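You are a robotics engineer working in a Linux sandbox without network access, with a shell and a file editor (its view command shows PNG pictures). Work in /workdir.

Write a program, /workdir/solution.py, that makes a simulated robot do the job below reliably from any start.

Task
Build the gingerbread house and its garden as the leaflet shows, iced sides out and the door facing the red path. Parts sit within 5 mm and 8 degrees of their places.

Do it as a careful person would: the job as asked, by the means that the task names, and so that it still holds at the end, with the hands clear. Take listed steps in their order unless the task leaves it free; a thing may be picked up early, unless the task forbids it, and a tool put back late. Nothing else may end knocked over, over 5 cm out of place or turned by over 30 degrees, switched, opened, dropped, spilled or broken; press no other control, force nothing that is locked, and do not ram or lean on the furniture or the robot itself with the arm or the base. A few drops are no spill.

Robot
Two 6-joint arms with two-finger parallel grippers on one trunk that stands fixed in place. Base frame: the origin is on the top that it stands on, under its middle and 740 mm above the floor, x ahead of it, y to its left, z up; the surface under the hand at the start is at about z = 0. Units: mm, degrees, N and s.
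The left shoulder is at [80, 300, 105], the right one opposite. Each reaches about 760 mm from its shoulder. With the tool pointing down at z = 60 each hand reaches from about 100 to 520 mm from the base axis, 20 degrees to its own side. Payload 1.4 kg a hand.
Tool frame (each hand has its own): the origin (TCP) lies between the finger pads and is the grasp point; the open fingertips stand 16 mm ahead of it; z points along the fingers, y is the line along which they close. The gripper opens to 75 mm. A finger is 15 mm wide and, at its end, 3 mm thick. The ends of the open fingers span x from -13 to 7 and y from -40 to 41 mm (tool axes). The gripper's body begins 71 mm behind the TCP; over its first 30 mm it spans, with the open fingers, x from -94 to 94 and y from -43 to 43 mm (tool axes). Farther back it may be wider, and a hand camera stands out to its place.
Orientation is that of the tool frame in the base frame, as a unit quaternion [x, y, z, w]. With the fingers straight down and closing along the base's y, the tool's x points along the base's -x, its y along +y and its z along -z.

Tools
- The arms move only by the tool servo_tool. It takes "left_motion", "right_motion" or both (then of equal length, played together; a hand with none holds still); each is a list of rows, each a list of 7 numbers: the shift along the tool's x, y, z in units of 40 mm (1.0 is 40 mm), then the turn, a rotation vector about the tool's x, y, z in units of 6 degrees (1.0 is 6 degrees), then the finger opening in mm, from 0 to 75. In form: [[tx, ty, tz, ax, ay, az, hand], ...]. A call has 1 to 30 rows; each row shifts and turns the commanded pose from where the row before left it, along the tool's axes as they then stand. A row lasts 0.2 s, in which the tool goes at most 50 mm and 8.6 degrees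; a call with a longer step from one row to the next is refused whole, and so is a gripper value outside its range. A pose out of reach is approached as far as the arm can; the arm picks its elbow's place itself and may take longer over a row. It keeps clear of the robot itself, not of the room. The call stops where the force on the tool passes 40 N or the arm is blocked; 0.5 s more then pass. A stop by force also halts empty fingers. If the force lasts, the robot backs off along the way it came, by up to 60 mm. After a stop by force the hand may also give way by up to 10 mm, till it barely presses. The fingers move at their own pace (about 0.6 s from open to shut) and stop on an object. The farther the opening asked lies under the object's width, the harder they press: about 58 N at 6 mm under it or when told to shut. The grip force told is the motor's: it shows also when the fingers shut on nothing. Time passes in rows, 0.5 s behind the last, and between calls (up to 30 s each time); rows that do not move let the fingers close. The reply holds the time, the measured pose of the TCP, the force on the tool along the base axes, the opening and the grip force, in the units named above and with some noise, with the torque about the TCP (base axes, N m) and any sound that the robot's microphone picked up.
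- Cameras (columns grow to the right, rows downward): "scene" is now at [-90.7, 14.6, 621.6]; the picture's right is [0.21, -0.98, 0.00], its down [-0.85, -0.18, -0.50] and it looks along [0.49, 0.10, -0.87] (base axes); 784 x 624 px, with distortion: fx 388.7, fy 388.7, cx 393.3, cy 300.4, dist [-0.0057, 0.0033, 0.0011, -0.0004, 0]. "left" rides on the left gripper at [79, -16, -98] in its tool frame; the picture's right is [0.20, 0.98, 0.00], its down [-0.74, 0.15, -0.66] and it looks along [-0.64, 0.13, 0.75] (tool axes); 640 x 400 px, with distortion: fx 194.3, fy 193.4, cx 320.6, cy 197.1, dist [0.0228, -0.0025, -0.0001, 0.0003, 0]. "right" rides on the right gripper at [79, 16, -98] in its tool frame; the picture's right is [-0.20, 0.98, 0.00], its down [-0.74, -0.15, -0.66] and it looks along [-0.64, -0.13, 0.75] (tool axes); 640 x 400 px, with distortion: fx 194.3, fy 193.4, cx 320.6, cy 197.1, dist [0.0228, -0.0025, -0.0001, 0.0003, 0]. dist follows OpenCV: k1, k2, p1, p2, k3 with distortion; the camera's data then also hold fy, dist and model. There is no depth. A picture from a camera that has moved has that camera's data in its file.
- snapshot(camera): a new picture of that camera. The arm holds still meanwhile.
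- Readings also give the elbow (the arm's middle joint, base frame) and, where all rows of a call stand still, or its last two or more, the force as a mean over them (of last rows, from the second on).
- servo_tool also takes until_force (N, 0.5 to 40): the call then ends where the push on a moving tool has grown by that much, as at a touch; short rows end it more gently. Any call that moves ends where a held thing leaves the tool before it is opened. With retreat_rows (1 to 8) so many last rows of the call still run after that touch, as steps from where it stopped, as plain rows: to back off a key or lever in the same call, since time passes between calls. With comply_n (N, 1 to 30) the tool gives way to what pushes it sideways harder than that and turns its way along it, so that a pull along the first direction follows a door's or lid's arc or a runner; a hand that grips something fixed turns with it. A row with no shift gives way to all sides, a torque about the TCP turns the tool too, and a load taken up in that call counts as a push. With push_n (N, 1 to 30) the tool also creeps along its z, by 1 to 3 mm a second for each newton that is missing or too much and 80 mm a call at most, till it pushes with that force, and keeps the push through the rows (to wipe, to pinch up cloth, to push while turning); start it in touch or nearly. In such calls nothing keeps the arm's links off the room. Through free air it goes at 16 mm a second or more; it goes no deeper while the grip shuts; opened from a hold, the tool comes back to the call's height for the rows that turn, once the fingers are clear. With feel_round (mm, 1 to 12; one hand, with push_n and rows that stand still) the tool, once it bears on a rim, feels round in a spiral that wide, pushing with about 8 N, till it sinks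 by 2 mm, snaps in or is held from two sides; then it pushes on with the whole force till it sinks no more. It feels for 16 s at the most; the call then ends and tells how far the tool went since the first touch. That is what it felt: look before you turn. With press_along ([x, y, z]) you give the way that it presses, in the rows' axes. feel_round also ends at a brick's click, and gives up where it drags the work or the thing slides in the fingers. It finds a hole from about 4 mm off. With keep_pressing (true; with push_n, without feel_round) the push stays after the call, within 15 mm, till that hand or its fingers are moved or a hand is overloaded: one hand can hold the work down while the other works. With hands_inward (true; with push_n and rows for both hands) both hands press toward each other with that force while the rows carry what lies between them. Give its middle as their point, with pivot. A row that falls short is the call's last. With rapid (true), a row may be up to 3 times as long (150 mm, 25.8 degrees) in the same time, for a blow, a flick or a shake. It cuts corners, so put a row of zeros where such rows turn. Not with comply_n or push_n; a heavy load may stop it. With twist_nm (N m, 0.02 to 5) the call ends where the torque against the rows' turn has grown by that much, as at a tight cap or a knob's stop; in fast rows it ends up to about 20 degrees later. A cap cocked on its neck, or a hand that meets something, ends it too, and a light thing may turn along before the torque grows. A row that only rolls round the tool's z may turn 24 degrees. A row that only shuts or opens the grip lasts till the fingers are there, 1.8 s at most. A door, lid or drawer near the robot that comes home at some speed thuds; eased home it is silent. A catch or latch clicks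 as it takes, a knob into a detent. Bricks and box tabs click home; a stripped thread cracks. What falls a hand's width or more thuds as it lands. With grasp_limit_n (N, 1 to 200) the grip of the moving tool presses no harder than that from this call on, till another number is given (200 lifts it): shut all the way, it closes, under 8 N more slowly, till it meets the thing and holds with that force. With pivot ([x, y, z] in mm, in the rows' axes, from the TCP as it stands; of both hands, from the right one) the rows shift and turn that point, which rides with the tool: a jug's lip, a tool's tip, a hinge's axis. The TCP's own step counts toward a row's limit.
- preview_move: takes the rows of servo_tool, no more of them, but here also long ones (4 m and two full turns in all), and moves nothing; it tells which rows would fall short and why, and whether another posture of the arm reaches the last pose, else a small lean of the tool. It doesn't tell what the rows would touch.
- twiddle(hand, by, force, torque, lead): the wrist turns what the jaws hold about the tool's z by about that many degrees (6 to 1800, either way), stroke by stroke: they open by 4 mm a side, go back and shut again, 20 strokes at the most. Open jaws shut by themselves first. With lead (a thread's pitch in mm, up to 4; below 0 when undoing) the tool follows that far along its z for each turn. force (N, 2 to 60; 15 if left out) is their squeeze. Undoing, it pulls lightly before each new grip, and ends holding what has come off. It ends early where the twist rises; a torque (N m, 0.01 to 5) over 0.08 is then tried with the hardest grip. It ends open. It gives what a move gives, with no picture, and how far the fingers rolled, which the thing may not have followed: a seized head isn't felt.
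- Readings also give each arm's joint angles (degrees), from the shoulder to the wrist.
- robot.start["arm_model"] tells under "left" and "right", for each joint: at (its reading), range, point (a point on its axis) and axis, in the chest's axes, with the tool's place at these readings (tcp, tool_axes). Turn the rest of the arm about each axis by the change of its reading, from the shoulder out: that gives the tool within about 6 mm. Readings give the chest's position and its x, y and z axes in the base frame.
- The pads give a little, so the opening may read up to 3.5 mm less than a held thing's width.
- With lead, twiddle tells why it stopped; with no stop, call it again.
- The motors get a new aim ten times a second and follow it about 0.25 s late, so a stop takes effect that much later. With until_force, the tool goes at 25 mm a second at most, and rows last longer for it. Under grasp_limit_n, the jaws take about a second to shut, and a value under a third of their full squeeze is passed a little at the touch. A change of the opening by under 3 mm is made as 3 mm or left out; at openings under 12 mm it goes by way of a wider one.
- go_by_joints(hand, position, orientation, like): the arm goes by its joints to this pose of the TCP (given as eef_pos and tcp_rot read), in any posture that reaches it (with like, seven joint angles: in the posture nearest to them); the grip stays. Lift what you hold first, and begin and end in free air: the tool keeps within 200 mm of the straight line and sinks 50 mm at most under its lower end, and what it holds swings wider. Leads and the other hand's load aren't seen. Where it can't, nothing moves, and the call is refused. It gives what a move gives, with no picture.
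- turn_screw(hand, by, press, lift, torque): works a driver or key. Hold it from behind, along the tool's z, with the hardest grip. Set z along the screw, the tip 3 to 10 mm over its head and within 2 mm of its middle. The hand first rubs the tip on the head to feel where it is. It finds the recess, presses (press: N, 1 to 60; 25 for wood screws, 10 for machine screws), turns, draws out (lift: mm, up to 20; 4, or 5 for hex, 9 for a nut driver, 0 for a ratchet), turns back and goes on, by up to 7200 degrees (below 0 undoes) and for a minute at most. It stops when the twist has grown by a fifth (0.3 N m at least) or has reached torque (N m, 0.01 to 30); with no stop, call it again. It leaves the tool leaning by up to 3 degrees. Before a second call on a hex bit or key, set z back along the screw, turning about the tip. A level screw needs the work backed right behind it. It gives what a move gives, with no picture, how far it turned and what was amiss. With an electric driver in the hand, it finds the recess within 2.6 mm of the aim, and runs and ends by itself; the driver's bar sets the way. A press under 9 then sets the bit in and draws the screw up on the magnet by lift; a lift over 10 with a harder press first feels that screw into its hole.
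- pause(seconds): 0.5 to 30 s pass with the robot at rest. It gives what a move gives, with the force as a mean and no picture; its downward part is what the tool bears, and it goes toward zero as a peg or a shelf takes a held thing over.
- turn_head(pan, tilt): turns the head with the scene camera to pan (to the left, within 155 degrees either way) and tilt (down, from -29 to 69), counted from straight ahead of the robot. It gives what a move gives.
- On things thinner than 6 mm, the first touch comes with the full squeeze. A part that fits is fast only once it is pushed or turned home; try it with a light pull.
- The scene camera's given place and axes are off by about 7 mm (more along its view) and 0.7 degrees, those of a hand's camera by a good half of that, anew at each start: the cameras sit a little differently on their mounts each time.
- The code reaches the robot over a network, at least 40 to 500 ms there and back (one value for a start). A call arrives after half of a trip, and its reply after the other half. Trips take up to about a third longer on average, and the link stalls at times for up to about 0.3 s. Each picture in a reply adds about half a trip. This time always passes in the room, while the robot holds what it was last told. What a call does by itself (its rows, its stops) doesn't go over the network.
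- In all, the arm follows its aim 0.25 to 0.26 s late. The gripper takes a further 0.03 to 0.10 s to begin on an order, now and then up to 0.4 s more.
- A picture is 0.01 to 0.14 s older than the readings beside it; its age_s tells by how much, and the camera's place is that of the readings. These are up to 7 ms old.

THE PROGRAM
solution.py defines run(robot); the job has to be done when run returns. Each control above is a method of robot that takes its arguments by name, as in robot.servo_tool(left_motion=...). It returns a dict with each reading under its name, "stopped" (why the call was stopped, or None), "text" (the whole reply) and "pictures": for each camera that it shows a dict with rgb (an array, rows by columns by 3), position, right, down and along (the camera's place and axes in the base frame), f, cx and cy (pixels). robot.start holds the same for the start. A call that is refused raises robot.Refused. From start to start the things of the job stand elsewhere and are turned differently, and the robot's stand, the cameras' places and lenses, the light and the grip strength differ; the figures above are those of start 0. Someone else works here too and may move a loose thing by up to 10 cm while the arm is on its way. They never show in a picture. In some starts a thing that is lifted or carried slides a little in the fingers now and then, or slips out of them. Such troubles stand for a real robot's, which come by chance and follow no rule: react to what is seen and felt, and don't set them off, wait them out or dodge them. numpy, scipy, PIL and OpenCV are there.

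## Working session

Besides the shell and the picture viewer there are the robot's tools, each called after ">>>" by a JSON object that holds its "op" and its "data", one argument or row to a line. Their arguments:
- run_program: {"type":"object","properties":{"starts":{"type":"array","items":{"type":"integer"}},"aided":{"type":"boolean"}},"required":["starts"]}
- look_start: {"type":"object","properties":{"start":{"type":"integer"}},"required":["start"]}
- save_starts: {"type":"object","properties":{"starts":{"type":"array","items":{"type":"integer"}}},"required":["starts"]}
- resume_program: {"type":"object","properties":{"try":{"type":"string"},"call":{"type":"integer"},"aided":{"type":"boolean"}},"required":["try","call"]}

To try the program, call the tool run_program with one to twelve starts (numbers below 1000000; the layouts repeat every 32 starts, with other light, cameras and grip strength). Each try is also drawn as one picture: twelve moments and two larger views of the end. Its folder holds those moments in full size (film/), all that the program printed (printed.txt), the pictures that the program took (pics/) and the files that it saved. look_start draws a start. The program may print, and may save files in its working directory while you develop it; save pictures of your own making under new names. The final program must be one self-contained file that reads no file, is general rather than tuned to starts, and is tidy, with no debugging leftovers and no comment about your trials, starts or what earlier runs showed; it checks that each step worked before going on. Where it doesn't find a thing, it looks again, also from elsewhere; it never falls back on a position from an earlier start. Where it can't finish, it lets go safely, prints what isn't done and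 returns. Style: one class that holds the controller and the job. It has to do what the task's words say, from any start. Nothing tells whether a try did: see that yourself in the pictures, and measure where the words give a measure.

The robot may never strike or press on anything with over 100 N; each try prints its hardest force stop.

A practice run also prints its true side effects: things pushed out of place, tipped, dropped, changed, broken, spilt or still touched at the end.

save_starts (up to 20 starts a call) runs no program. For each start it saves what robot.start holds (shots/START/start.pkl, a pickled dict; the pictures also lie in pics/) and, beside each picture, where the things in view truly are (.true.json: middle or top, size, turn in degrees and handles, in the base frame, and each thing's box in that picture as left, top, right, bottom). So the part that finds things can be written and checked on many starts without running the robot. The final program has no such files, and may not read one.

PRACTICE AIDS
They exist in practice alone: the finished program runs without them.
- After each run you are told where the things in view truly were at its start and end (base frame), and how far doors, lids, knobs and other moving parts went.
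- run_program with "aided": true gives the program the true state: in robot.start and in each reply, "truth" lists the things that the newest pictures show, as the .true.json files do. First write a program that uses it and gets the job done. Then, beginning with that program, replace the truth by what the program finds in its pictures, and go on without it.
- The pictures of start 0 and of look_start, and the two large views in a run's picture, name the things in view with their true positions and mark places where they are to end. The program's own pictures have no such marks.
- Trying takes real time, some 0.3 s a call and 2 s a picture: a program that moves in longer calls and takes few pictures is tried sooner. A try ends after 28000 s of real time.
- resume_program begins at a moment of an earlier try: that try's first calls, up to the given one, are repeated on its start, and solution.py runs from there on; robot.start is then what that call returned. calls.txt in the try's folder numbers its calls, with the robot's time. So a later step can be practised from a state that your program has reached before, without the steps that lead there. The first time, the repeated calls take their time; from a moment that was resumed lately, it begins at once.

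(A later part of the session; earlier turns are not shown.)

```bash
cd /workdir && ls -R runs/003_start0 | head -50; cut -c1-400 runs/003_start0/printed.txt | grep -v '^right\|^chest' | head -120; cat runs/003_start0/calls.txt
```

```text
runs/003_start0:
calls.txt
film
film.png
pics
printed.txt
solution.py

runs/003_start0/film:
00_0s.png
01_0s.png
02_6s.png
03_6s.png
04_6s.png
05_6s.png
06_12s.png
07_12s.png
08_12s.png
09_12s.png
10_12s.png
11_12s.png

runs/003_start0/pics:
000_left.json
000_left.png
000_right.json
000_right.png
000_scene.json
000_scene.png
010_left.json
010_left.png
/workdir/runs/003_start0 ['.link', 'solution.py', 'printed.txt', 'pics'] 3.13.15 (main, Aug  5 2026, 12:25:43) [GCC 15.3.0] 2
['Refused', 'start']
[{'name': 'snow board', 'centre': [360.0, 160.0, 9.0], 'size': [276.0, 212.0, 18.0], 'yaw': -88.0, 'tilt': 0, 'foot_top_z': [0.0, 18.0]}, {'name': 'front gable', 'centre': [387.0, 574.0, 68.0], 'size': [110.0, 10.0, 126.0], 'yaw': 3.0, 'tilt': 0, 'foot_top_z': [5.0, 131.0]}, {'name': 'side wall', 'centre': [394.0, 448.0, 40.0], 'size': [111.0, 7.0, 70.0], 'yaw': 3.0, 'tilt': 0, 'foot_top_z': [5.0,
== up100 None None
t: 1.1
left_eef_pos: [392.1, 296.2, 150.0]
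left_tcp_rot: [-0.001, 1.0, -0.002, -0.008]
left_force: [-4.8, 0.4, -2.3]
left_wrist_torque: [0.0, -0.04, 0.02]
left_gripper_width: 75.0
left_grip_force: 0.1
left_joint angles: [0.4, 25.0, 0.0, 68.4, 87.5, 89.7, 0.5]
left_elbow: [192.0, 299.0, 344.1]
left hand out of reach, approached as far as the arm can: row 2 (row 2: joint 4 at its end (1 is at the shoulder); short by 18.0 mm and 0.0 degrees)
left joints allow a turn about the tool's z of: [120.0, -120.0]
head pan, tilt: [12.0, 59.9]
0.7323338985443115
== still None None
t: 2.4
left_eef_pos: [392.2, 296.2, 150.1]
left_tcp_rot: [-0.001, 1.0, -0.002, -0.008]
left_force: [-5.3, 0.3, -2.5]
left_mean force: [-4.49, 0.05, -2.33]
left_wrist_torque: [0.02, -0.03, 0.03]
left_gripper_width: 75.0
left_grip_force: 0.0
left_joint angles: [0.4, 25.0, 0.0, 68.4, 87.5, 89.7, 0.5]
left_elbow: [192.0, 299.0, 344.1]
left joints allow a turn about the tool's z of: [120.0, -120.0]
head pan, tilt: [12.0, 59.9]
1.4751884937286377
== still None None
t: 3.7
left_eef_pos: [392.3, 296.2, 150.1]
left_tcp_rot: [-0.001, 1.0, -0.002, -0.008]
left_force: [-3.7, 0.3, -2.6]
left_mean force: [-4.48, -0.18, -2.25]
left_wrist_torque: [-0.01, -0.02, 0.04]
left_gripper_width: 75.0
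left_grip_force: 0.0
left_joint angles: [0.4, 25.0, 0.0, 68.4, 87.5, 89.7, 0.5]
left_elbow: [192.0, 299.0, 344.1]
left joints allow a turn about the tool's z of: [120.0, -120.0]
head pan, tilt: [12.0, 59.9]
2.2029073238372803
[392.3, 296.5, 150.1] [-0.001, 1.0, -0.002, -0.008] [-2.7, 0.4, -0.8]
[392.1, 297.5, 150.0] [-0.001, 1.0, -0.002, -0.008] [-6.6, -0.5, -4.1]
[391.7, 299.1, 150.0] [-0.002, 1.0, -0.003, -0.009] [-2.7, -0.4, -1.9]
[391.9, 299.5, 150.2] [-0.002, 1.0, -0.003, -0.009] [-3.3, -1.0, -2.3]
{'stopped': None, 'text': 'left hand would fall short: row 1 (row 1: joint 4 at its end (1 is at the shoulder); short by 391.0 mm and 0.0 degrees; no clear posture reaches the last pose from here)', 'left hand would fall short': 'row 1 (row 1: joint 4 at its end (1 is at the shoulder); short by 391.0 mm and 0.0 degrees; no clear posture reaches the last pose from here)', 'truth': [{'name': 'snow b
5.55495810508728
== snap None ['left']
taken
6.335842847824097
== pause None None
t: 10.3
left_eef_pos: [392.0, 299.6, 150.2]
left_tcp_rot: [-0.002, 1.0, -0.003, -0.008]
left_force: [-3.1, -0.9, -1.4]
left_mean force: [-3.08, -0.75, -1.56]
left_wrist_torque: [0.0, -0.02, 0.05]
left_gripper_width: 75.0
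left_grip_force: 0.1
left_joint angles: [-0.1, 25.1, 0.0, 68.3, 87.6, 89.7, 0.1]
left_elbow: [192.1, 300.0, 344.0]
head pan, tilt: [12.0, 59.9]
7.482138633728027
== head None None
t: 11.9
left_eef_pos: [392.0, 299.6, 150.3]
left_tcp_rot: [-0.002, 1.0, -0.003, -0.008]
left_force: [-3.3, -1.9, -2.2]
left_wrist_torque: [0.03, 0.0, 0.05]
left_gripper_width: 75.0
left_grip_force: 0.0
left_joint angles: [-0.1, 25.1, 0.0, 68.3, 87.6, 89.7, 0.1]
left_elbow: [192.1, 300.0, 344.0]
head pan, tilt: [10.0, 39.9]
8.635132312774658
Traceback (most recent call last):
  File "solution.py", line 20, in run
    r=robot.go_by_joints(hand='left',position=[350,400,250],orientation=[0,1,0,0]); show('gbj',r); print(time.time()-t)
Refused: it found no way there; nothing moved
1 1.1 s servo_tool
2 2.4 s servo_tool
3 3.7 s servo_tool
4 4.8 s servo_tool
5 5.8 s servo_tool
6 6.9 s servo_tool
7 8.0 s servo_tool
8 8.4 s preview_move
9 8.7 s snapshot
10 10.3 s pause
11 11.9 s turn_head
```

```bash
cd /workdir && cat > dev/lib.py <<'E'
import numpy as np, cv2, json, pickle
from scipy.spatial.transform import Rotation as Rot
def rot(axis,deg):
    a=np.array({'x':(1,0,0),'y':(0,1,0),'z':(0,0,1)}[axis] if isinstance(axis,str) else axis,float)
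    return cv2.Rodrigues(a/np.linalg.norm(a)*np.radians(deg))[0]
def pose(R=None,p=(0,0,0)):
    T=np.eye(4)
    if R is not None: T[:3,:3]=R
    T[:3,3]=p; return T
def inv(T): return pose(T[:3,:3].T,-T[:3,:3].T@T[:3,3])
def rv(R): return np.degrees(Rot.from_matrix(R).as_rotvec())
DOWN=np.diag([-1.,1,-1])
L1,L2,BEND,L4,L5,OFF=264.,252.3,13.77,74.,166.3,44.06
SIDE={'left':1,'right':-1}
# canonical joints: pan(+z), q2,q3,q4, yaw (about link x = tool x), roll (about tool z)
def fk(h,q):
    p=np.array([60.,300*SIDE[h],105]); R=rot('z',q[0]); p=p+R@[20,0,0]
    p=p+R@rot('y',q[1])@[0,0,L1]; p=p+R@rot('y',q[1]+q[2]-BEND)@[0,0,L2]
    R=R@rot('y',q[1]+q[2]+q[3]); p=p+R@[0,0,L4]
    R=R@rot('x',q[4])@rot('z',q[5]); return pose(R,p+R@[OFF,0,L5])
def canon(h,a):
    s=SIDE[h]; return np.array([-s*a[0],a[1],a[3],a[4],-s*(a[5]-90),-s*a[6]])
def ik(h,T):
    R=T[:3,:3]; w=T[:3,3]-R@[OFF,0,L5]-[60.,300*SIDE[h],105]
    pan=np.degrees(np.arctan2(w[1],w[0])); M=rot('z',-pan)@R
    z=M[:,2]; pitch=np.degrees(np.arctan2(z[0],z[2]))%360; yaw=-np.degrees(np.arcsin(np.clip(z[1],-1,1)))
    N=rot('x',-yaw)@rot('y',-pitch)@M; roll=np.degrees(np.arctan2(N[1,0],N[0,0]))
    r=np.hypot(w[0],w[1])-20-L4*np.sin(np.radians(pitch)); u=w[2]-L4*np.cos(np.radians(pitch))
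    d=np.hypot(r,u); c=(d*d-L1*L1-L2*L2)/(2*L1*L2)
    if abs(c)>1: return None
    e=np.arccos(c); q2=np.degrees(np.arctan2(r,u)-np.arctan2(L2*np.sin(e),L1+L2*np.cos(e))); q3=np.degrees(e)+BEND
    return np.array([pan,q2,q3,pitch-q2-q3,yaw,roll])
LO=np.array([-148,-88,2,-88,-88,-118.]);HI=np.array([148,118,175,88,88,118.])
def margin(q): return -99 if q is None else min((q-LO).min(),(HI-q).min())
def tool(p,az=0,tilt=0,roll=0,side=0): return pose(rot('z',az)@rot('y',-tilt)@DOWN@rot('x',side)@rot('z',roll),p)
def meas(r,h): return pose(Rot.from_quat(r[h+'_tcp_rot']).as_matrix(),r[h+'_eef_pos'])
class Bot:
    def __init__(s,robot):
        s.r=robot; s.last=robot.start; s.cmd={h:meas(s.last,h) for h in SIDE}; s.open={h:75 for h in SIDE}; s.n=0; s.log=[]
    def rows(s,h,Ts,op):
        out=[];A=s.cmd[h]
        for B in Ts:
            D=inv(A)@B; out.append(list(map(float,np.r_[D[:3,3]/40,rv(D[:3,:3])/6,op]))); A=B
        return out
    def play(s,h,Ts,op=None,**kw):
        if op is not None: s.open[h]=op
        for i in range(0,len(Ts),30):
            s.last=s.r.servo_tool(**{h+'_motion':s.rows(h,Ts[i:i+30],s.open[h])},**kw); s.cmd[h]=Ts[i:i+30][-1]
            if s.last['stopped'] or 'out of reach' in s.last['text']:
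                print('STOP',s.last['stopped'],[l for l in s.last['text'].split('\n') if 'reach' in l]); s.cmd[h]=meas(s.last,h); break
        return s.last
    def line(s,h,T,op=None,step=30,astep=6,**kw):
        A=s.cmd[h]; v=rv(A[:3,:3].T@T[:3,:3]); n=max(1,int(np.ceil(max(np.linalg.norm(T[:3,3]-A[:3,3])/step,np.linalg.norm(v)/astep))))
        Ts=[pose(A[:3,:3]@Rot.from_rotvec(np.radians(v*k/n)).as_matrix(),A[:3,3]+(T[:3,3]-A[:3,3])*k/n) for k in range(1,n+1)]
        return s.play(h,Ts,op,**kw)
    def joint(s,h,T,op=None):
        a=ik(h,s.cmd[h]); b=ik(h,T)
        if margin(b)<1: print('unreachable',b); return None
        for n in range(1,200):
            Ts=[fk(h,a+(b-a)*k/n) for k in range(n+1)]
            if all(np.linalg.norm((inv(A)@B)[:3,3])<40 and np.linalg.norm(rv((inv(A)@B)[:3,:3]))<8 for A,B in zip(Ts,Ts[1:])): break
        return s.play(h,Ts[1:],op)
    def snap(s,c,tag=''):
        r=s.r.snapshot(camera=c); p=r['pictures'][c]
        rec=dict(cam=c,tag=tag,pic=p,read={k:v for k,v in s.last.items() if k not in('pictures','text','truth')},truth=r.get('truth'),cmd=dict(s.cmd))
        s.log.append(rec); return p
    def save(s): pickle.dump(s.log,open('log.pkl','wb'))
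def K(p): return np.array([[p['f'],0,p['cx']],[0,p['fy'],p['cy']],[0,0,1.]])
def campose(p):
    R=np.array([p['right'],p['down'],p['along']],float).T; u,_,v=np.linalg.svd(R); return pose(u@v,p['position'])
def ray(p,uv,T=None):
    T=campose(p) if T is None else T
    n=cv2.undistortPoints(np.array(uv,float).reshape(-1,1,2),K(p),np.array(p['dist'],float)).reshape(-1,2)
    return T[:3,3],np.c_[n,np.ones(len(n))]@T[:3,:3].T
def onz(p,uv,z=0,T=None):
    o,d=ray(p,uv,T); return o+d*((z-o[2])/d[:,2:3])
def proj(p,X,T=None):
    T=campose(p) if T is None else T
    Y=(np.array(X,float).reshape(-1,3)-T[:3,3])@T[:3,:3]
    return cv2.projectPoints(Y,np.zeros(3),np.zeros(3),K(p),np.array(p['dist'],float))[0].reshape(-1,2)
E
cd dev && python3 -c "
from lib import *
np.set_printoptions(precision=2,suppress=True)
for s in range(4):
  d=pickle.load(open(f'../shots/{s}/start.pkl','rb'))
  for h in SIDE:
    q=canon(h,d[h+'_joint angles']); T=fk(h,q); M=meas(d,h); print(q, ik(h,M), (inv(M)@T)[:3,3], rv((inv(M)@T)[:3,:3]))
    print((inv(M)@campose(d['pictures'][h]))[:3].ravel())
d=pickle.load(open(f'../shots/0/start.pkl','rb'));p=d['pictures']['scene']
print(onz(p,[(290,186),(483,207),(108,302),(240,317),(285,200),(438,342),(588,368),(582,230),(455,213)]))
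for tilt in (0,15,30,45,60):
  print('tilt',tilt)
  for z in (10,60,110,160,210,260,310):
    rs=[r for r in range(50,800,5) if margin(ik('left',tool([60+r,300,z],0,tilt)))>3]
    print('  z',z,(min(rs),max(rs)) if rs else None)
"

```

```text
[-0.4 24.8 73.9 82.6  0.3 -0.5] [-0.46 24.73 73.98 82.55  0.24 -0.57] [-0.13  0.22  0.08] [0.06 0.04 0.01]
[  0.2   -0.74  -0.64  78.01   0.98   0.15   0.13 -17.04  -0.    -0.66
   0.76 -98.24]
[ 0.4 26.  71.9 83.1 -0.4  0.6] [ 0.42 26.16 71.77 83.22 -0.35  0.64] [ 0.06 -0.01 -0.3 ] [-0.05 -0.14 -0.03]
[ -0.2   -0.74  -0.64  78.35   0.98  -0.15  -0.13  16.69  -0.    -0.66
   0.75 -98.45]
[-0.5 24.9 73.8 81.7  0.4 -0.6] [-0.48 25.05 73.63 81.77  0.46 -0.59] [ 0.4   0.04 -0.17] [-0.06 -0.05  0.01]
[  0.2   -0.74  -0.64  79.72   0.98   0.15   0.13 -16.03  -0.    -0.66
   0.75 -98.14]
[ 0.4 25.3 73.8 82.  -0.2  0.9] [ 0.37 25.41 73.67 82.06 -0.24  0.94] [ 0.29  0.01 -0.11] [ 0.04 -0.04 -0.07]
[ -0.2   -0.74  -0.64  78.63   0.98  -0.15  -0.13  15.52   0.    -0.66
   0.75 -97.99]
[-0.5 24.9 73.2 82.2  0.5 -0.6] [-0.52 24.92 73.18 82.23  0.46 -0.64] [-0.07  0.05 -0.03] [ 0.04 -0.04  0.01]
[  0.2   -0.74  -0.64  78.02   0.98   0.15   0.13 -16.93  -0.    -0.66
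   0.75 -98.1 ]
[-58.7   1.8 103.1  75.    0.5 -58.6] [-58.67   1.69 103.16  74.94   0.53 -58.56] [ 0.03 -0.05  0.21] [-0.11  0.03 -0.01]
[ -0.2   -0.74  -0.64  78.33   0.98  -0.15  -0.13  16.86  -0.    -0.66
   0.75 -98.37]
[-0.5 24.8 75.6 80.   0.5 -0.5] [-0.52 24.82 75.53 80.1   0.46 -0.52] [-0.14  0.03  0.19] [ 0.04 -0.05 -0.  ]
[  0.2   -0.74  -0.64  77.49   0.98   0.15   0.13 -16.19   0.    -0.66
   0.75 -97.96]
[ 0.4 25.5 73.7 81.5 -0.5 -0.5] [ 0.42 25.48 73.64 81.56 -0.46 -0.5 ] [-0.05  0.02  0.36] [-0.04  0.01  0.02]
[ -0.2   -0.74  -0.64  79.03   0.98  -0.15  -0.13  17.25   0.    -0.66
   0.75 -98.23]
[[ 503.1   376.04    0.  ]
 [ 529.22  -51.39    0.  ]
 [ 149.83  604.17    0.  ]
 [ 170.82  352.74    0.  ]
 [ 460.38  372.28    0.  ]
 [ 196.15   -4.19    0.  ]
 [ 201.43 -258.28    0.  ]
 [ 508.   -258.1     0.  ]
 [ 499.54    5.35    0.  ]]
tilt 0
  z 10 (50, 465)
  z 60 (50, 435)
  z 110 (65, 385)
  z 160 (165, 285)
  z 210 None
  z 260 None
  z 310 None
tilt 15
  z 10 (50, 530)
  z 60 (50, 515)
  z 110 (55, 485)
  z 160 (95, 445)
  z 210 (180, 360)
  z 260 None
  z 310 None
tilt 30
  z 10 (70, 600)
  z 60 (50, 580)
  z 110 (50, 560)
  z 160 (70, 530)
  z 210 (105, 490)
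  z 260 (165, 430)
  z 310 None
tilt 45
  z 10 (135, 660)
  z 60 (115, 650)
  z 110 (90, 630)
  z 160 (90, 605)
  z 210 (90, 570)
  z 260 (95, 530)
  z 310 (140, 475)
tilt 60
  z 10 (285, 715)
  z 60 (180, 705)
  z 110 (155, 695)
  z 160 (125, 675)
  z 210 (125, 650)
  z 260 (125, 615)
  z 310 (125, 570)
```

View /workdir/runs/003_start0/film.png

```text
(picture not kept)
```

```bash
cd /workdir && cat > solution.py <<'E'
import sys; sys.path.insert(0,'/workdir/dev')
from lib import *
def run(robot):
    b=Bot(robot)
    b.line('left',tool([380,290,150],0,20))
    for z,tilt in ((290,55),(200,52),(110,42)):
        for y in ((300,200,100,10) if z!=200 else (10,100,200,300)):
            x=475+(z-110)*0.2
            T=tool([x,y,z],-5 if y>150 else -15,tilt)
            print(z,y,ik('left',T))
            if b.joint('left',T) is not None: b.snap('left',(z,y))
    b.snap('scene')
    b.save()
E
```

```text
(no output)
```

>>> {"op": "run_program", "data": {
  "starts": [0],
  "aided": true
}}

```text
start 0: the program ran to its end; ended at 28 s after 26 calls; force stops 0; side effects: none; picture: runs/004_start0/film.png
truly, at the start (base frame, mm): snow board middle [360.0, 160.0, 9.0], turned -88.0 degrees; front gable middle [387.0, 574.0, 68.0], turned 3.0 degrees; side wall middle [394.0, 448.0, 40.0], turned 3.0 degrees; roof panel middle [220.0, 268.0, 26.0], turned -75.0 degrees; lower tree half middle [457.0, -39.0, 39.0], turned 0.0 degrees; upper tree half middle [457.0, -167.0, 45.0], turned 0.0 degrees; garden fence middle [381.0, -39.0, 27.0], turned 0.0 degrees; back gable middle [391.0, 512.0, 68.0], turned 3.0 degrees; side wall middle [398.0, 384.0, 40.0], turned 3.0 degrees; roof panel middle [261.0, 616.0, 26.0], turned -175.0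 degrees; lower tree half middle [457.0, -103.0, 39.0], turned 0.0 degrees; upper tree half middle [457.0, -231.0, 45.0], turned 0.0 degrees; garden fence middle [381.0, -103.0, 27.0], turned 0.0 degrees; gingerbread man middle [381.0, -167.0, 37.0], turned 0.0 degrees; candy stick middle [235.0, -135.0, 26.0], turned -90.0 degrees; red lollipop middle [171.0, -137.0, 8.0], turned 142.0 degrees
truly, at the end (base frame, mm): snow board middle [360.0, 160.0, 9.0], turned -88.0 degrees; front gable middle [387.0, 574.0, 68.0], turned 3.0 degrees; roof panel middle [220.0, 268.0, 26.0], turned -75.0 degrees; lower tree half middle [457.0, -39.0, 39.0], turned 0.0 degrees; upper tree half middle [457.0, -167.0, 45.0], turned 0.0 degrees; garden fence middle [381.0, -39.0, 27.0], turned 0.0 degrees; back gable middle [391.0, 512.0, 68.0], turned 3.0 degrees; roof panel middle [261.0, 616.0, 26.0], turned -175.0 degrees; lower tree half middle [457.0, -103.0, 39.0], turned 0.0 degrees; upper tree half middle [457.0, -231.0, 45.0], turned 0.0 degrees; garden fence middle [381.0, -103.0, 27.0], turned 0.0 degrees; gingerbread man middle [381.0, -167.0, 37.0], turned 0.0 degrees; candy stick middle [235.0, -135.0, 26.0], turned -90.0 degrees; red lollipop middle [171.0, -137.0, 8.0], turned 142.0 degrees; orange lollipop middle [326.0, -297.0, 8.0], turned 1.0 degrees; yellow gumdrop middle [146.0, 70.0, 15.0], turned 165.0 degrees
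290 300 [ 1.62691244  5.8714781  75.41151423 43.89767992  5.42445357  3.81244501]
290 200 [-14.85881565   8.62244373  72.20962928  44.56943913  -8.06265995
  -5.6924576 ]
290 100 [-26.48093324  16.54147292  62.27931382  46.72517377  -9.38371346
  -6.64481635]
290 10 [-37.23212436  32.52977106  37.93465843  56.64098198 -18.05526735
 -13.19454513]
200 10 [-38.34403883  21.75838882  74.06749794  34.56996786 -18.19489675
 -14.88006446]
200 100 [-27.49349874   9.93661702  89.67387668  29.05751449  -9.81511483
  -7.76808744]
200 200 [-15.43072971   2.59782472  97.89902424  27.96726133  -8.20218629
  -6.46610458]
200 300 [  1.57465766  -0.10554655 100.72866172  27.56044012   5.17657827
   4.05882064]
110 300 [  1.16435693   4.38547407 110.82066852  22.95902046   4.12035752
   4.58893014]
110 200 [-15.46240081   7.1281847  107.72241111  23.62662815  -6.97911792
  -7.81385872]
110 100 [-27.91416086  14.51921608  98.80656897  25.40308105  -8.60054132
  -9.67010697]
110 10 [-38.49047056  25.79588846  83.10553983  31.54921231 -15.46877292
 -17.89950243]
```

```bash
cd /workdir && ls runs/004_start0 runs/004_start0/pics && python3 - <<'E'
from PIL import Image
import glob
fs=sorted(glob.glob('/workdir/runs/004_start0/pics/*_left.png'))[1:]
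W=Image.new('RGB',(640*3,400*4))
for i,f in enumerate(fs): W.paste(Image.open(f).rotate(180),((i%3)*640,(i//3)*400))
W.save('/workdir/pics/m1.png')
E
```

```text
runs/004_start0:
calls.txt
film
film.png
log.pkl
pics
printed.txt
solution.py

runs/004_start0/pics:
000_left.json
000_left.png
000_right.json
000_right.png
000_scene.json
000_scene.png
003_left.json
003_left.png
006_left.json
006_left.png
008_left.json
008_left.png
010_left.json
010_left.png
013_left.json
013_left.png
015_left.json
015_left.png
017_left.json
017_left.png
020_left.json
020_left.png
022_left.json
022_left.png
024_left.json
024_left.png
027_left.json
027_left.png
029_left.json
029_left.png
030_scene.json
030_scene.png
```

View /workdir/pics/m1.png

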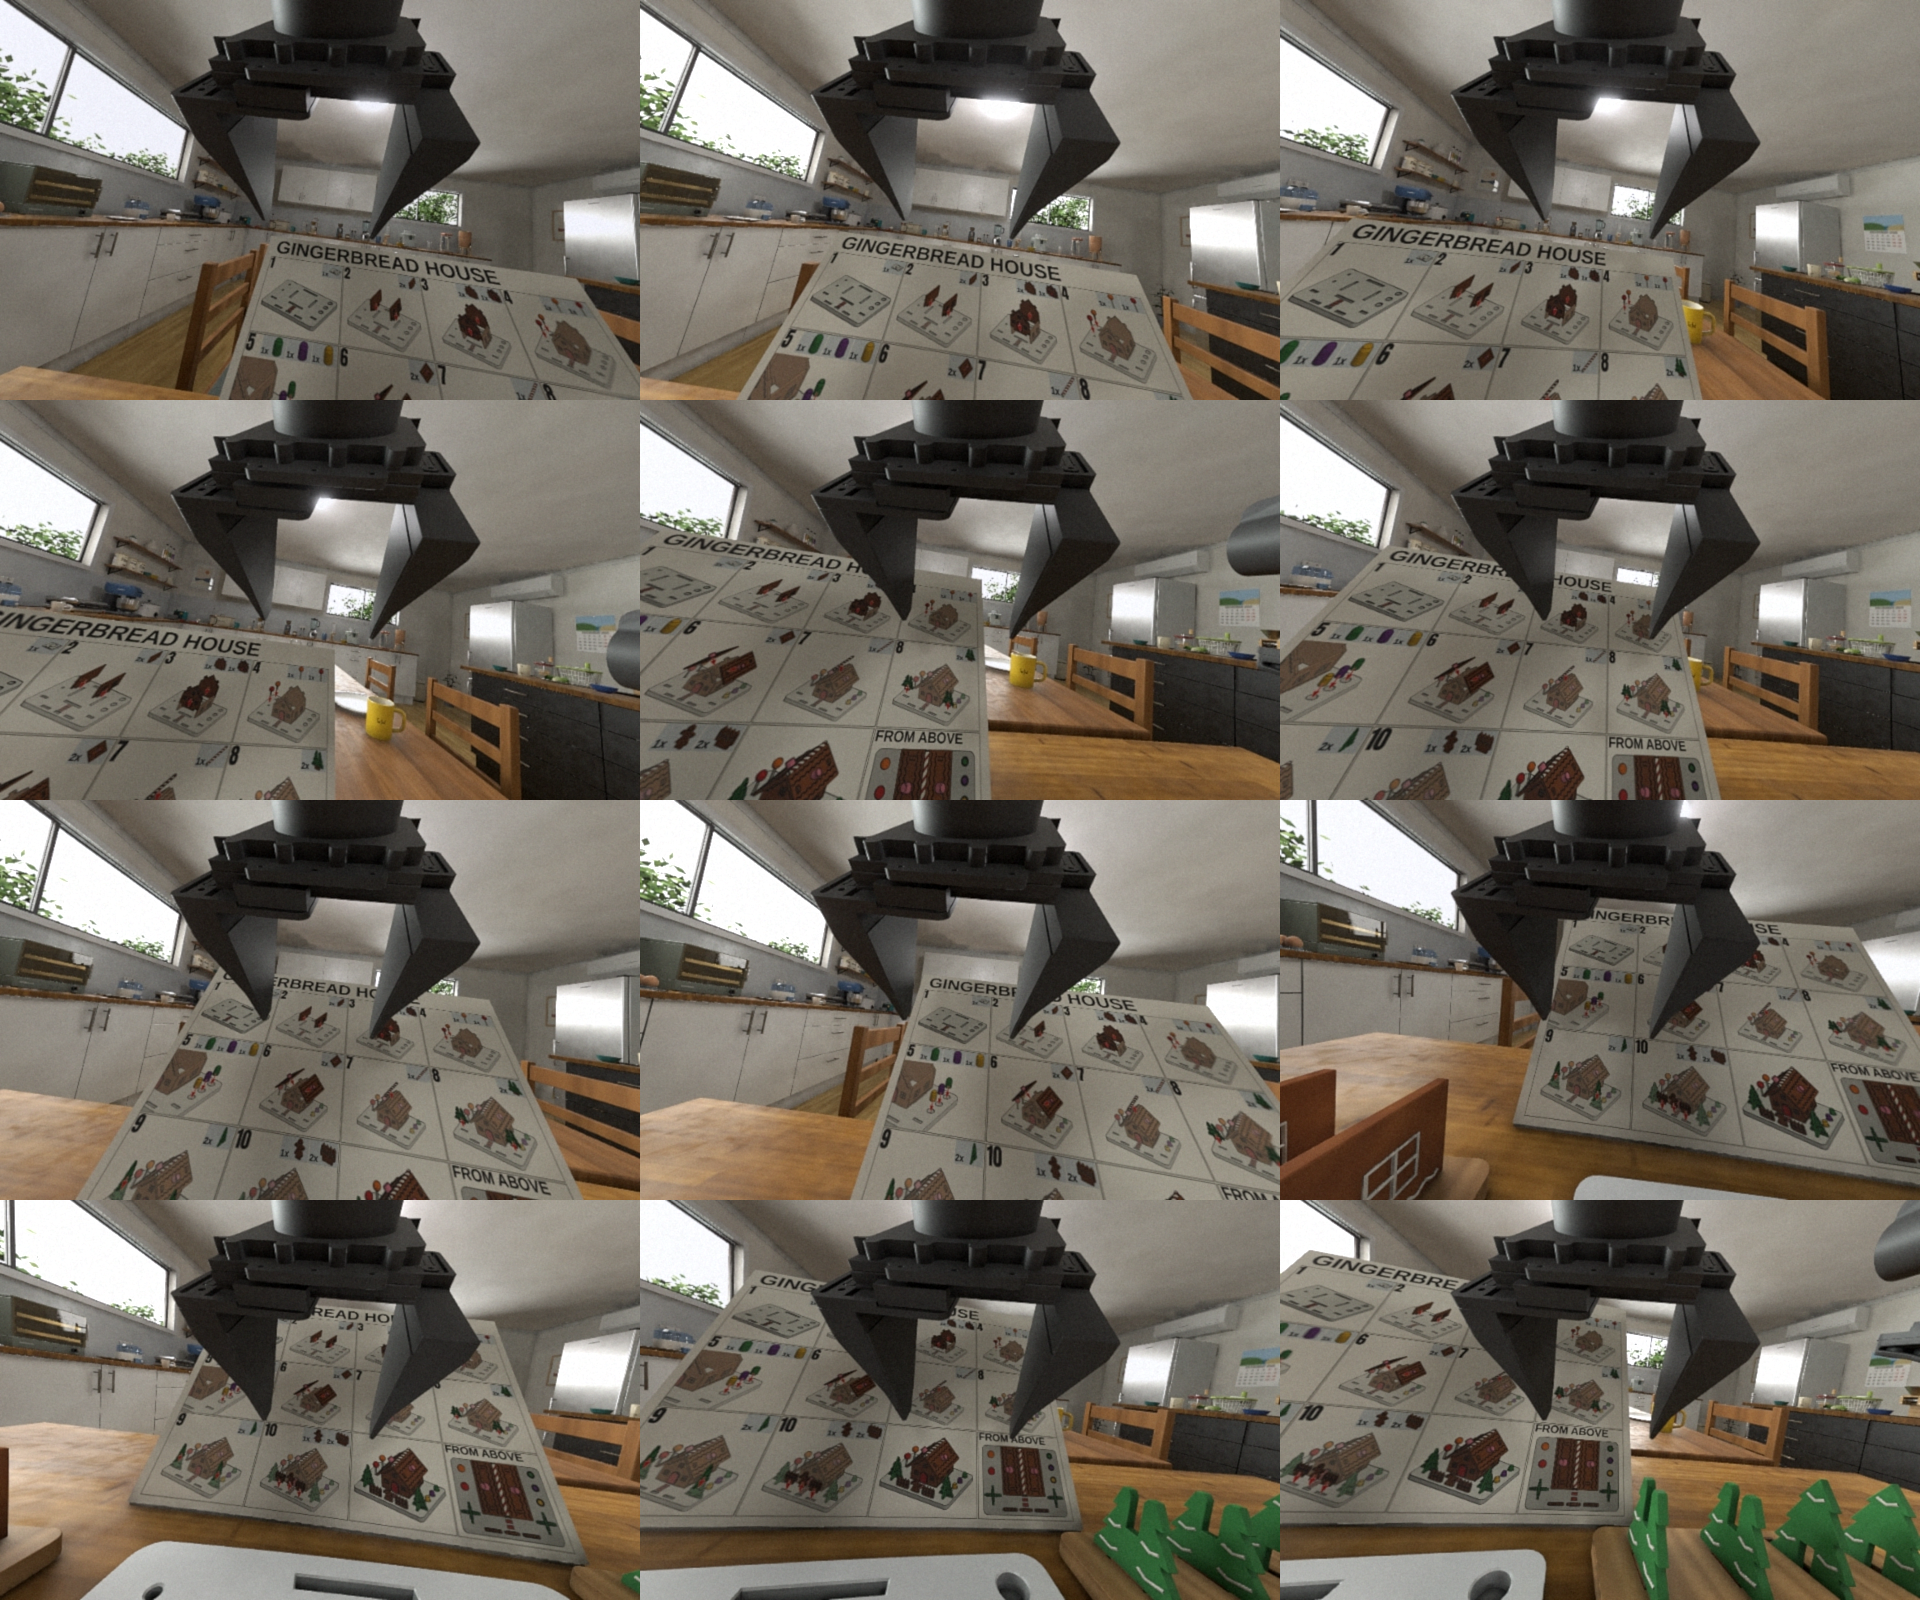

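```bash
cd /workdir && cat > solution.py <<'E'
import sys; sys.path.insert(0,'/workdir/dev')
from lib import *
def run(robot):
    b=Bot(robot)
    b.line('left',tool([380,290,150],0,20))
    for z,tilt in ((290,52),(205,42),(115,32)):
        for y in ((310,210,110,20) if z!=205 else (20,110,210,310)):
            x=550+(z-110)*0.42
            for dx in range(0,120,10):
                T=tool([x-dx,y,z],-5 if y>150 else -15,tilt)
                if margin(ik('left',T))>2: break
            if b.joint('left',T) is not None: b.snap('left',(z,y))
    b.snap('scene')
    b.save()
E
```

```text
(no output)
```

>>> {"op": "run_program", "data": {
  "starts": [0],
  "aided": true
}}

```text
start 0: the program ran to its end; ended at 29 s after 26 calls; force stops 0; side effects: none; picture: runs/005_start0/film.png
truly, at the start (base frame, mm): snow board middle [360.0, 160.0, 9.0], turned -88.0 degrees; front gable middle [387.0, 574.0, 68.0], turned 3.0 degrees; side wall middle [394.0, 448.0, 40.0], turned 3.0 degrees; roof panel middle [220.0, 268.0, 26.0], turned -75.0 degrees; lower tree half middle [457.0, -39.0, 39.0], turned 0.0 degrees; upper tree half middle [457.0, -167.0, 45.0], turned 0.0 degrees; garden fence middle [381.0, -39.0, 27.0], turned 0.0 degrees; back gable middle [391.0, 512.0, 68.0], turned 3.0 degrees; side wall middle [398.0, 384.0, 40.0], turned 3.0 degrees; roof panel middle [261.0, 616.0, 26.0], turned -175.0 degrees; lower tree half middle [457.0, -103.0, 39.0], turned 0.0 degrees; upper tree half middle [457.0, -231.0, 45.0], turned 0.0 degrees; garden fence middle [381.0, -103.0, 27.0], turned 0.0 degrees; gingerbread man middle [381.0, -167.0, 37.0], turned 0.0 degrees; candy stick middle [235.0, -135.0, 26.0], turned -90.0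 degrees; red lollipop middle [171.0, -137.0, 8.0], turned 142.0 degrees
truly, at the end (base frame, mm): snow board middle [360.0, 160.0, 9.0], turned -88.0 degrees; front gable middle [387.0, 574.0, 68.0], turned 3.0 degrees; side wall middle [394.0, 448.0, 40.0], turned 3.0 degrees; roof panel middle [220.0, 268.0, 26.0], turned -75.0 degrees; lower tree half middle [457.0, -39.0, 39.0], turned 0.0 degrees; upper tree half middle [457.0, -167.0, 45.0], turned 0.0 degrees; garden fence middle [381.0, -39.0, 27.0], turned 0.0 degrees; back gable middle [391.0, 512.0, 68.0], turned 3.0 degrees; side wall middle [398.0, 384.0, 40.0], turned 3.0 degrees; roof panel middle [261.0, 616.0, 26.0], turned -175.0 degrees; lower tree half middle [457.0, -103.0, 39.0], turned 0.0 degrees; upper tree half middle [457.0, -231.0, 45.0], turned 0.0 degrees; garden fence middle [381.0, -103.0, 27.0], turned 0.0 degrees; gingerbread man middle [381.0, -167.0, 37.0], turned 0.0 degrees; candy stick middle [235.0, -135.0, 26.0], turned -90.0 degrees; red lollipop middle [171.0, -137.0, 8.0], turned 142.0 degrees
```

```bash
cd /workdir/dev && python3 - <<'E'
from lib import *
L=pickle.load(open('../runs/005_start0/log.pkl','rb'))
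L=[l for l in L if l['cam']=='left']
out=[]
for l in L:
    p=l['pic']; T=campose(p)
    # leaflet plane
    o=np.array([520,160,0.]); u=np.array([0.05,-1,0]); u/=np.linalg.norm(u); up=np.array([np.sin(np.radians(30)),0.025,np.cos(np.radians(30))]); n=np.cross(u,up)
    c,d=ray(p,[(350,120)]); X=c+d[0]*((o-c)@n)/(d[0]@n)
    a,b=np.meshgrid(np.arange(-300,300)/3.6,np.arange(250,-250,-1)/3.6)
    P=X+a[...,None]*u+b[...,None]*up
    uv=proj(p,P).reshape(500,600,2).astype(np.float32)
    im=cv2.remap(p['rgb'],uv[...,0],uv[...,1],cv2.INTER_CUBIC)
    out.append(np.clip(im*1.7,0,255).astype(np.uint8))
out=out[:4]+out[4:8][::-1]+out[8:]
for r in range(3):
    cv2.imwrite(f'../pics/leaf{r}.png',np.vstack([np.hstack(out[r*4:r*4+2]),np.hstack(out[r*4+2:r*4+4])])[...,::-1])
E
```

```text
(no output)
```

View /workdir/pics/leaf0.png

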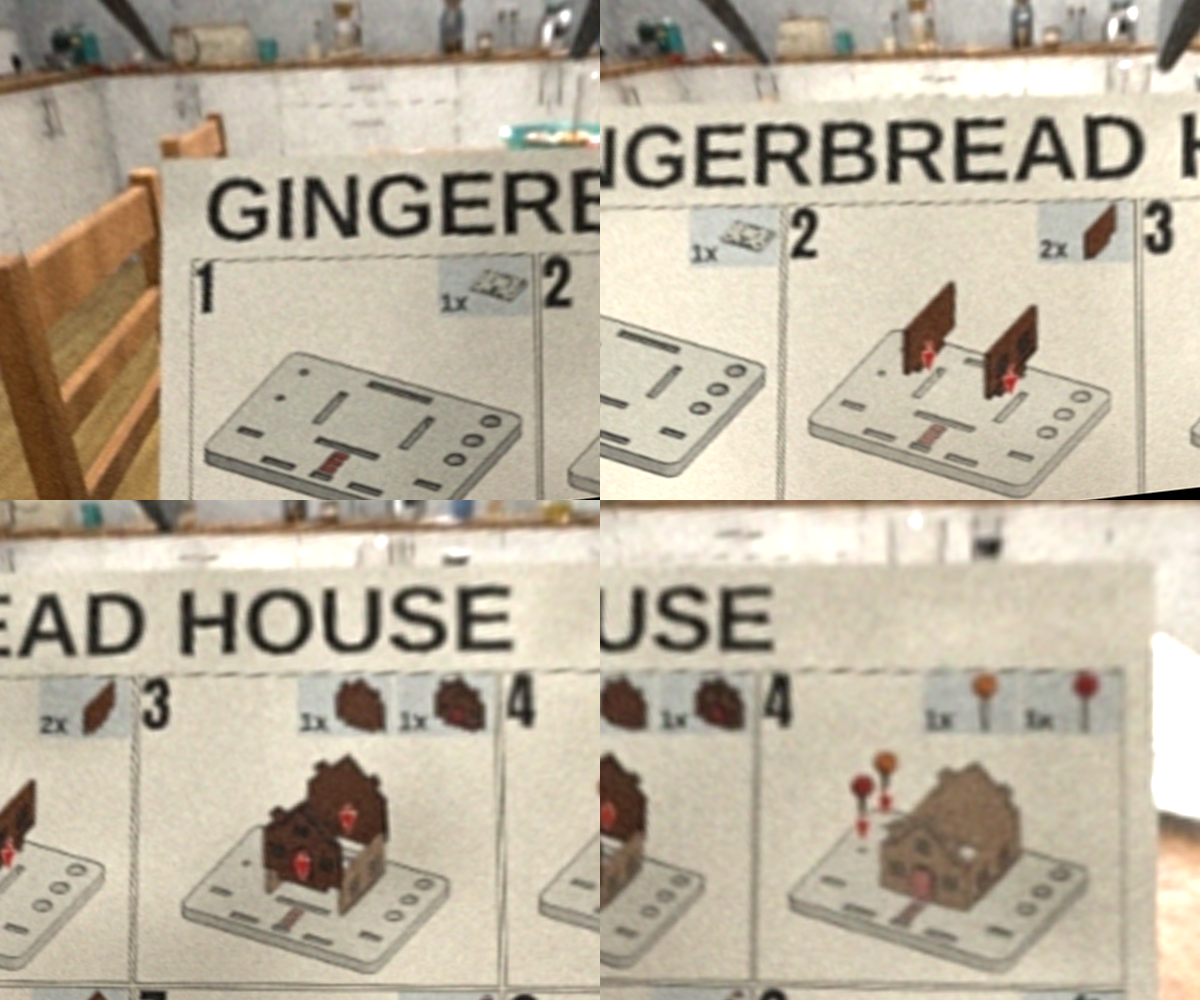

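View /workdir/pics/leaf1.png

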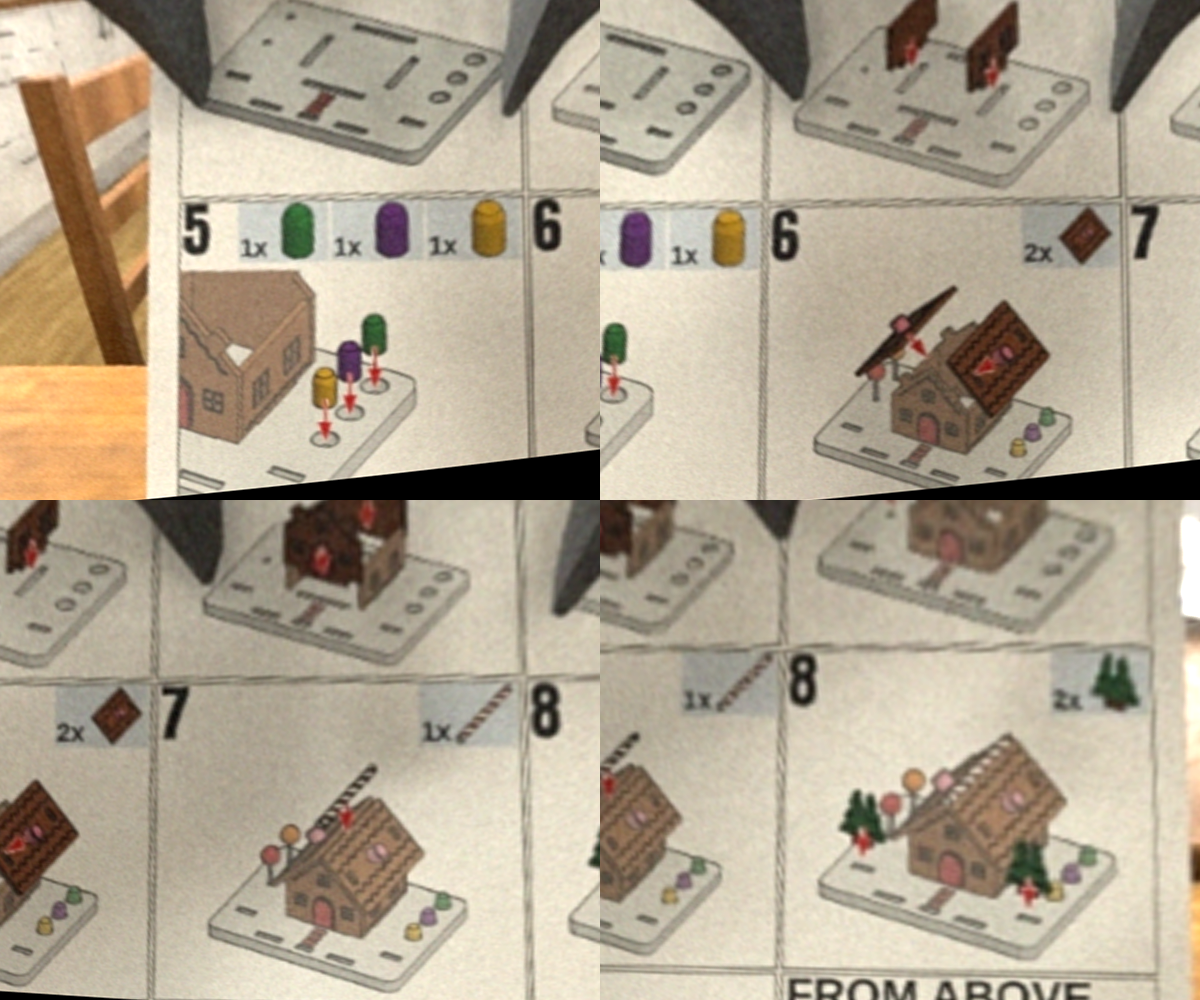

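View /workdir/pics/leaf2.png

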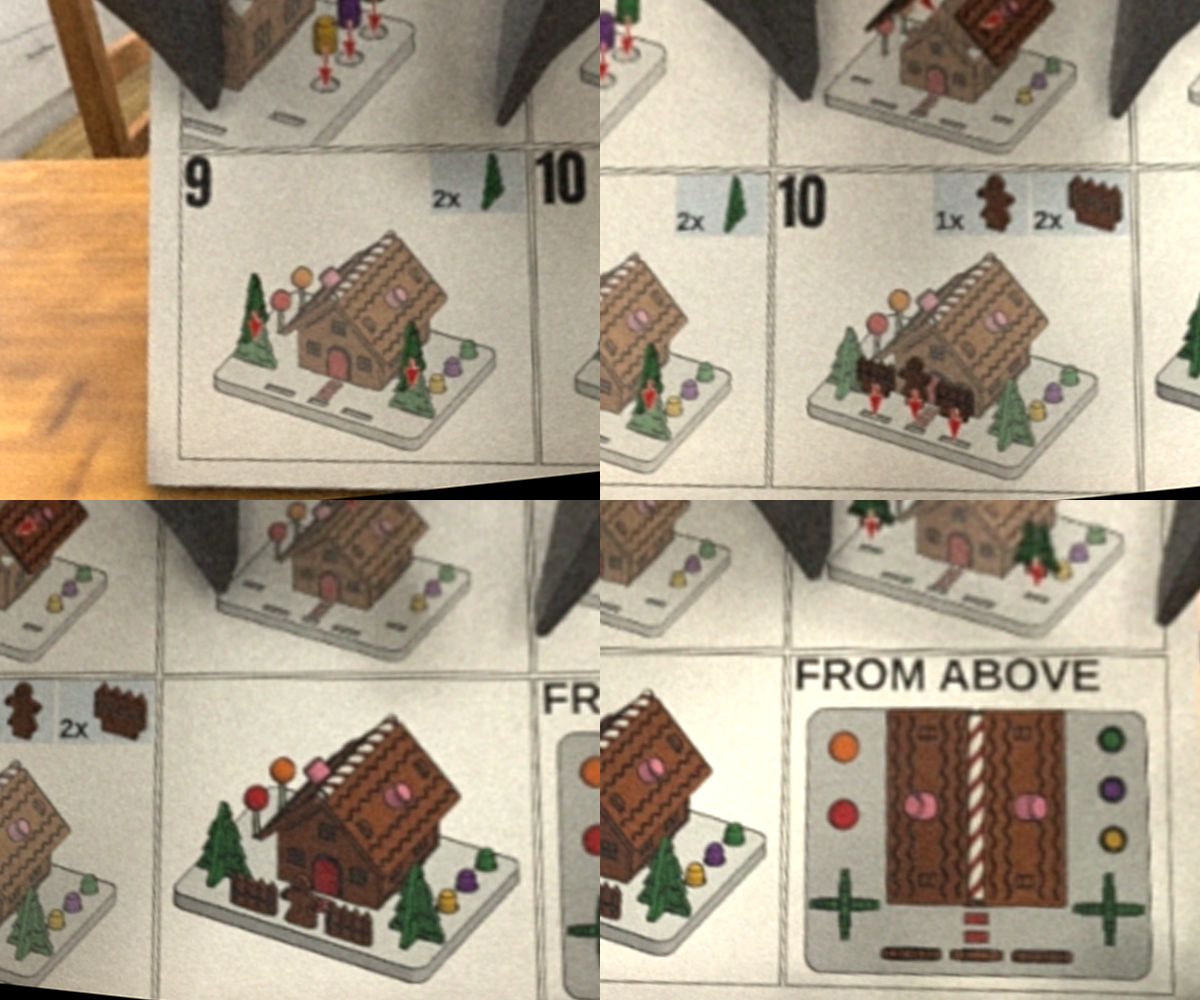

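```bash
cd /workdir/dev && python3 - <<'E'
from lib import *
A=[];B=[]
for s in range(16):
    d=pickle.load(open(f'../shots/{s}/start.pkl','rb')); p=d['pictures']['scene']
    th=json.load(open(f'../shots/{s}/pics/000_scene.true.json'))['things']
    sh=[t for t in th if t['name']=='candy stick'][0]['centre'][1]+135
    print(s,sh,p['position'],d['head pan, tilt'],d['left_eef_pos'],d['right_eef_pos'],p['rgb'].shape,p['f'],p['cx'],p['cy'],p['dist'],d['pictures']['left']['f'],d['pictures']['right']['f'],d['pictures']['left']['cx'])
    o=np.array([520,160+sh,0.]); u=np.array([0.0,-1,0]); up=np.array([np.sin(np.radians(30)),0.0,np.cos(np.radians(30))])
    a,b=np.meshgrid(np.arange(-240,240)/.95,np.arange(340,-40,-1)/.95)
    uv=proj(p,o+a[...,None]*u+b[...,None]*up).reshape(380,480,2).astype(np.float32)
    A.append(cv2.remap(p['rgb'],uv[...,0],uv[...,1],cv2.INTER_CUBIC))
    y,x=np.meshgrid(np.arange(750,-450,-1/.8)+sh,np.arange(650,50,-1/.8))
    uv=proj(p,np.stack([x,y,x*0+16],-1)).reshape(*x.shape,2).astype(np.float32)
    B.append(cv2.remap(p['rgb'],uv[...,0],uv[...,1],cv2.INTER_CUBIC))
cv2.imwrite('../pics/leafs.png',np.vstack([np.hstack(A[i:i+4]) for i in range(0,16,4)])[...,::-1])
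cv2.imwrite('../pics/tops0.png',np.vstack([np.hstack(B[i:i+2]) for i in range(0,8,2)])[...,::-1])
cv2.imwrite('../pics/tops1.png',np.vstack([np.hstack(B[i:i+2]) for i in range(8,16,2)])[...,::-1])
E
```

```text
0 0.0 [-90.7  14.6 621.6] [12.0, 59.9] [392.4, 296.2, 127.8] [398.5, -296.0, 128.3] (624, 784, 3) 388.7 393.3 300.4 [-0.0057  0.0033  0.0011 -0.0004  0.    ] 194.3 194.3 320.6
1 0.0 [-85.   22.1 629.6] [16.4, 53.8] [397.1, 295.4, 126.6] [395.9, -296.4, 124.7] (624, 784, 3) 323.0 393.3 300.4 [-0.0057  0.0033  0.0011 -0.0004  0.    ] 194.3 194.3 320.6
2 -300.0 [-82.4  -9.2 629.6] [-6.7, 53.8] [396.8, 295.1, 129.3] [160.7, -540.7, 124.1] (624, 784, 3) 334.0 393.3 300.4 [-0.0057  0.0033  0.0011 -0.0004  0.    ] 194.3 194.3 320.6
3 0.0 [-95.4  28.1 621.3] [23.6, 60.2] [396.7, 295.2, 119.7] [398.1, -296.6, 124.0] (624, 784, 3) 344.8 393.3 300.4 [-0.0057  0.0033  0.0011 -0.0004  0.    ] 194.3 194.3 320.6
4 -300.0 [-80.6 -16.5 633.4] [-11.7, 51.0] [396.9, 295.2, 127.6] [166.9, -539.7, 123.6] (624, 784, 3) 316.9 393.3 300.4 [-0.0057  0.0033  0.0011 -0.0004  0.    ] 194.3 194.3 320.6
5 -400.0 [-90.9 -30.4 626.5] [-23.7, 56.1] [393.9, 295.3, 123.4] [160.1, -539.9, 124.4] (624, 784, 3) 399.9 393.3 300.4 [-0.0057  0.0033  0.0011 -0.0004  0.    ] 194.3 194.3 320.6
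6 -50.0 [-92.6  13.  619.4] [10.9, 61.7] [396.4, 295.9, 129.3] [395.5, -296.1, 126.6] (624, 784, 3) 395.9 393.3 300.4 [-0.0057  0.0033  0.0011 -0.0004  0.    ] 194.3 194.3 320.6
7 0.0 [-84.7  17.5 628.5] [13.1, 54.6] [396.2, 295.6, 120.5] [396.7, -296.0, 124.3] (624, 784, 3) 418.5 393.3 300.4 [-0.0057  0.0033  0.0011 -0.0004  0.    ] 194.3 194.3 320.6
8 0.0 [-94.3  21.5 619.9] [18.2, 61.3] [396.9, 295.6, 127.6] [398.1, -295.6, 124.5] (624, 784, 3) 373.7 393.3 300.4 [-0.0057  0.0033  0.0011 -0.0004  0.    ] 194.3 194.3 320.6
9 0.0 [-96.4  23.7 618.8] [20.4, 62.2] [396.8, 296.0, 121.2] [396.8, -295.7, 124.0] (624, 784, 3) 365.5 393.3 300.4 [-0.0057  0.0033  0.0011 -0.0004  0.    ] 194.3 194.3 320.6
10 0.0 [-89.3  12.  622.5] [9.6, 59.2] [397.3, 295.8, 120.9] [396.2, -295.6, 124.7] (624, 784, 3) 370.6 393.3 300.4 [-0.0057  0.0033  0.0011 -0.0004  0.    ] 194.3 194.3 320.6
11 0.0 [-80.5  31.8 639.9] [21.9, 46.6] [397.5, 295.5, 122.3] [396.4, -295.9, 124.3] (624, 784, 3) 321.3 393.3 300.4 [-0.0057  0.0033  0.0011 -0.0004  0.    ] 194.3 194.3 320.6
12 0.0 [-87.9  22.  626.4] [16.9, 56.2] [399.0, 295.0, 129.0] [394.5, -295.2, 125.3] (624, 784, 3) 391.8 393.3 300.4 [-0.0057  0.0033  0.0011 -0.0004  0.    ] 194.3 194.3 320.6
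13 -300.0 [-88.7  -4.3 622.1] [-3.5, 59.5] [303.7, 296.2, 141.6] [160.0, -540.9, 125.3] (624, 784, 3) 322.9 393.3 300.4 [-0.0057  0.0033  0.0011 -0.0004  0.    ] 194.3 194.3 320.6
14 -300.0 [-89.5 -20.  624.1] [-15.8, 57.9] [397.1, 295.5, 109.0] [160.5, -541.8, 124.4] (624, 784, 3) 358.8 393.3 300.4 [-0.0057  0.0033  0.0011 -0.0004  0.    ] 194.3 194.3 320.6
15 -300.0 [-88.7 -11.7 623. ] [-9.3, 58.8] [396.7, 295.7, 121.3] [162.5, -540.0, 124.2] (624, 784, 3) 403.6 393.3 300.4 [-0.0057  0.0033  0.0011 -0.0004  0.    ] 194.3 194.3 320.6
```

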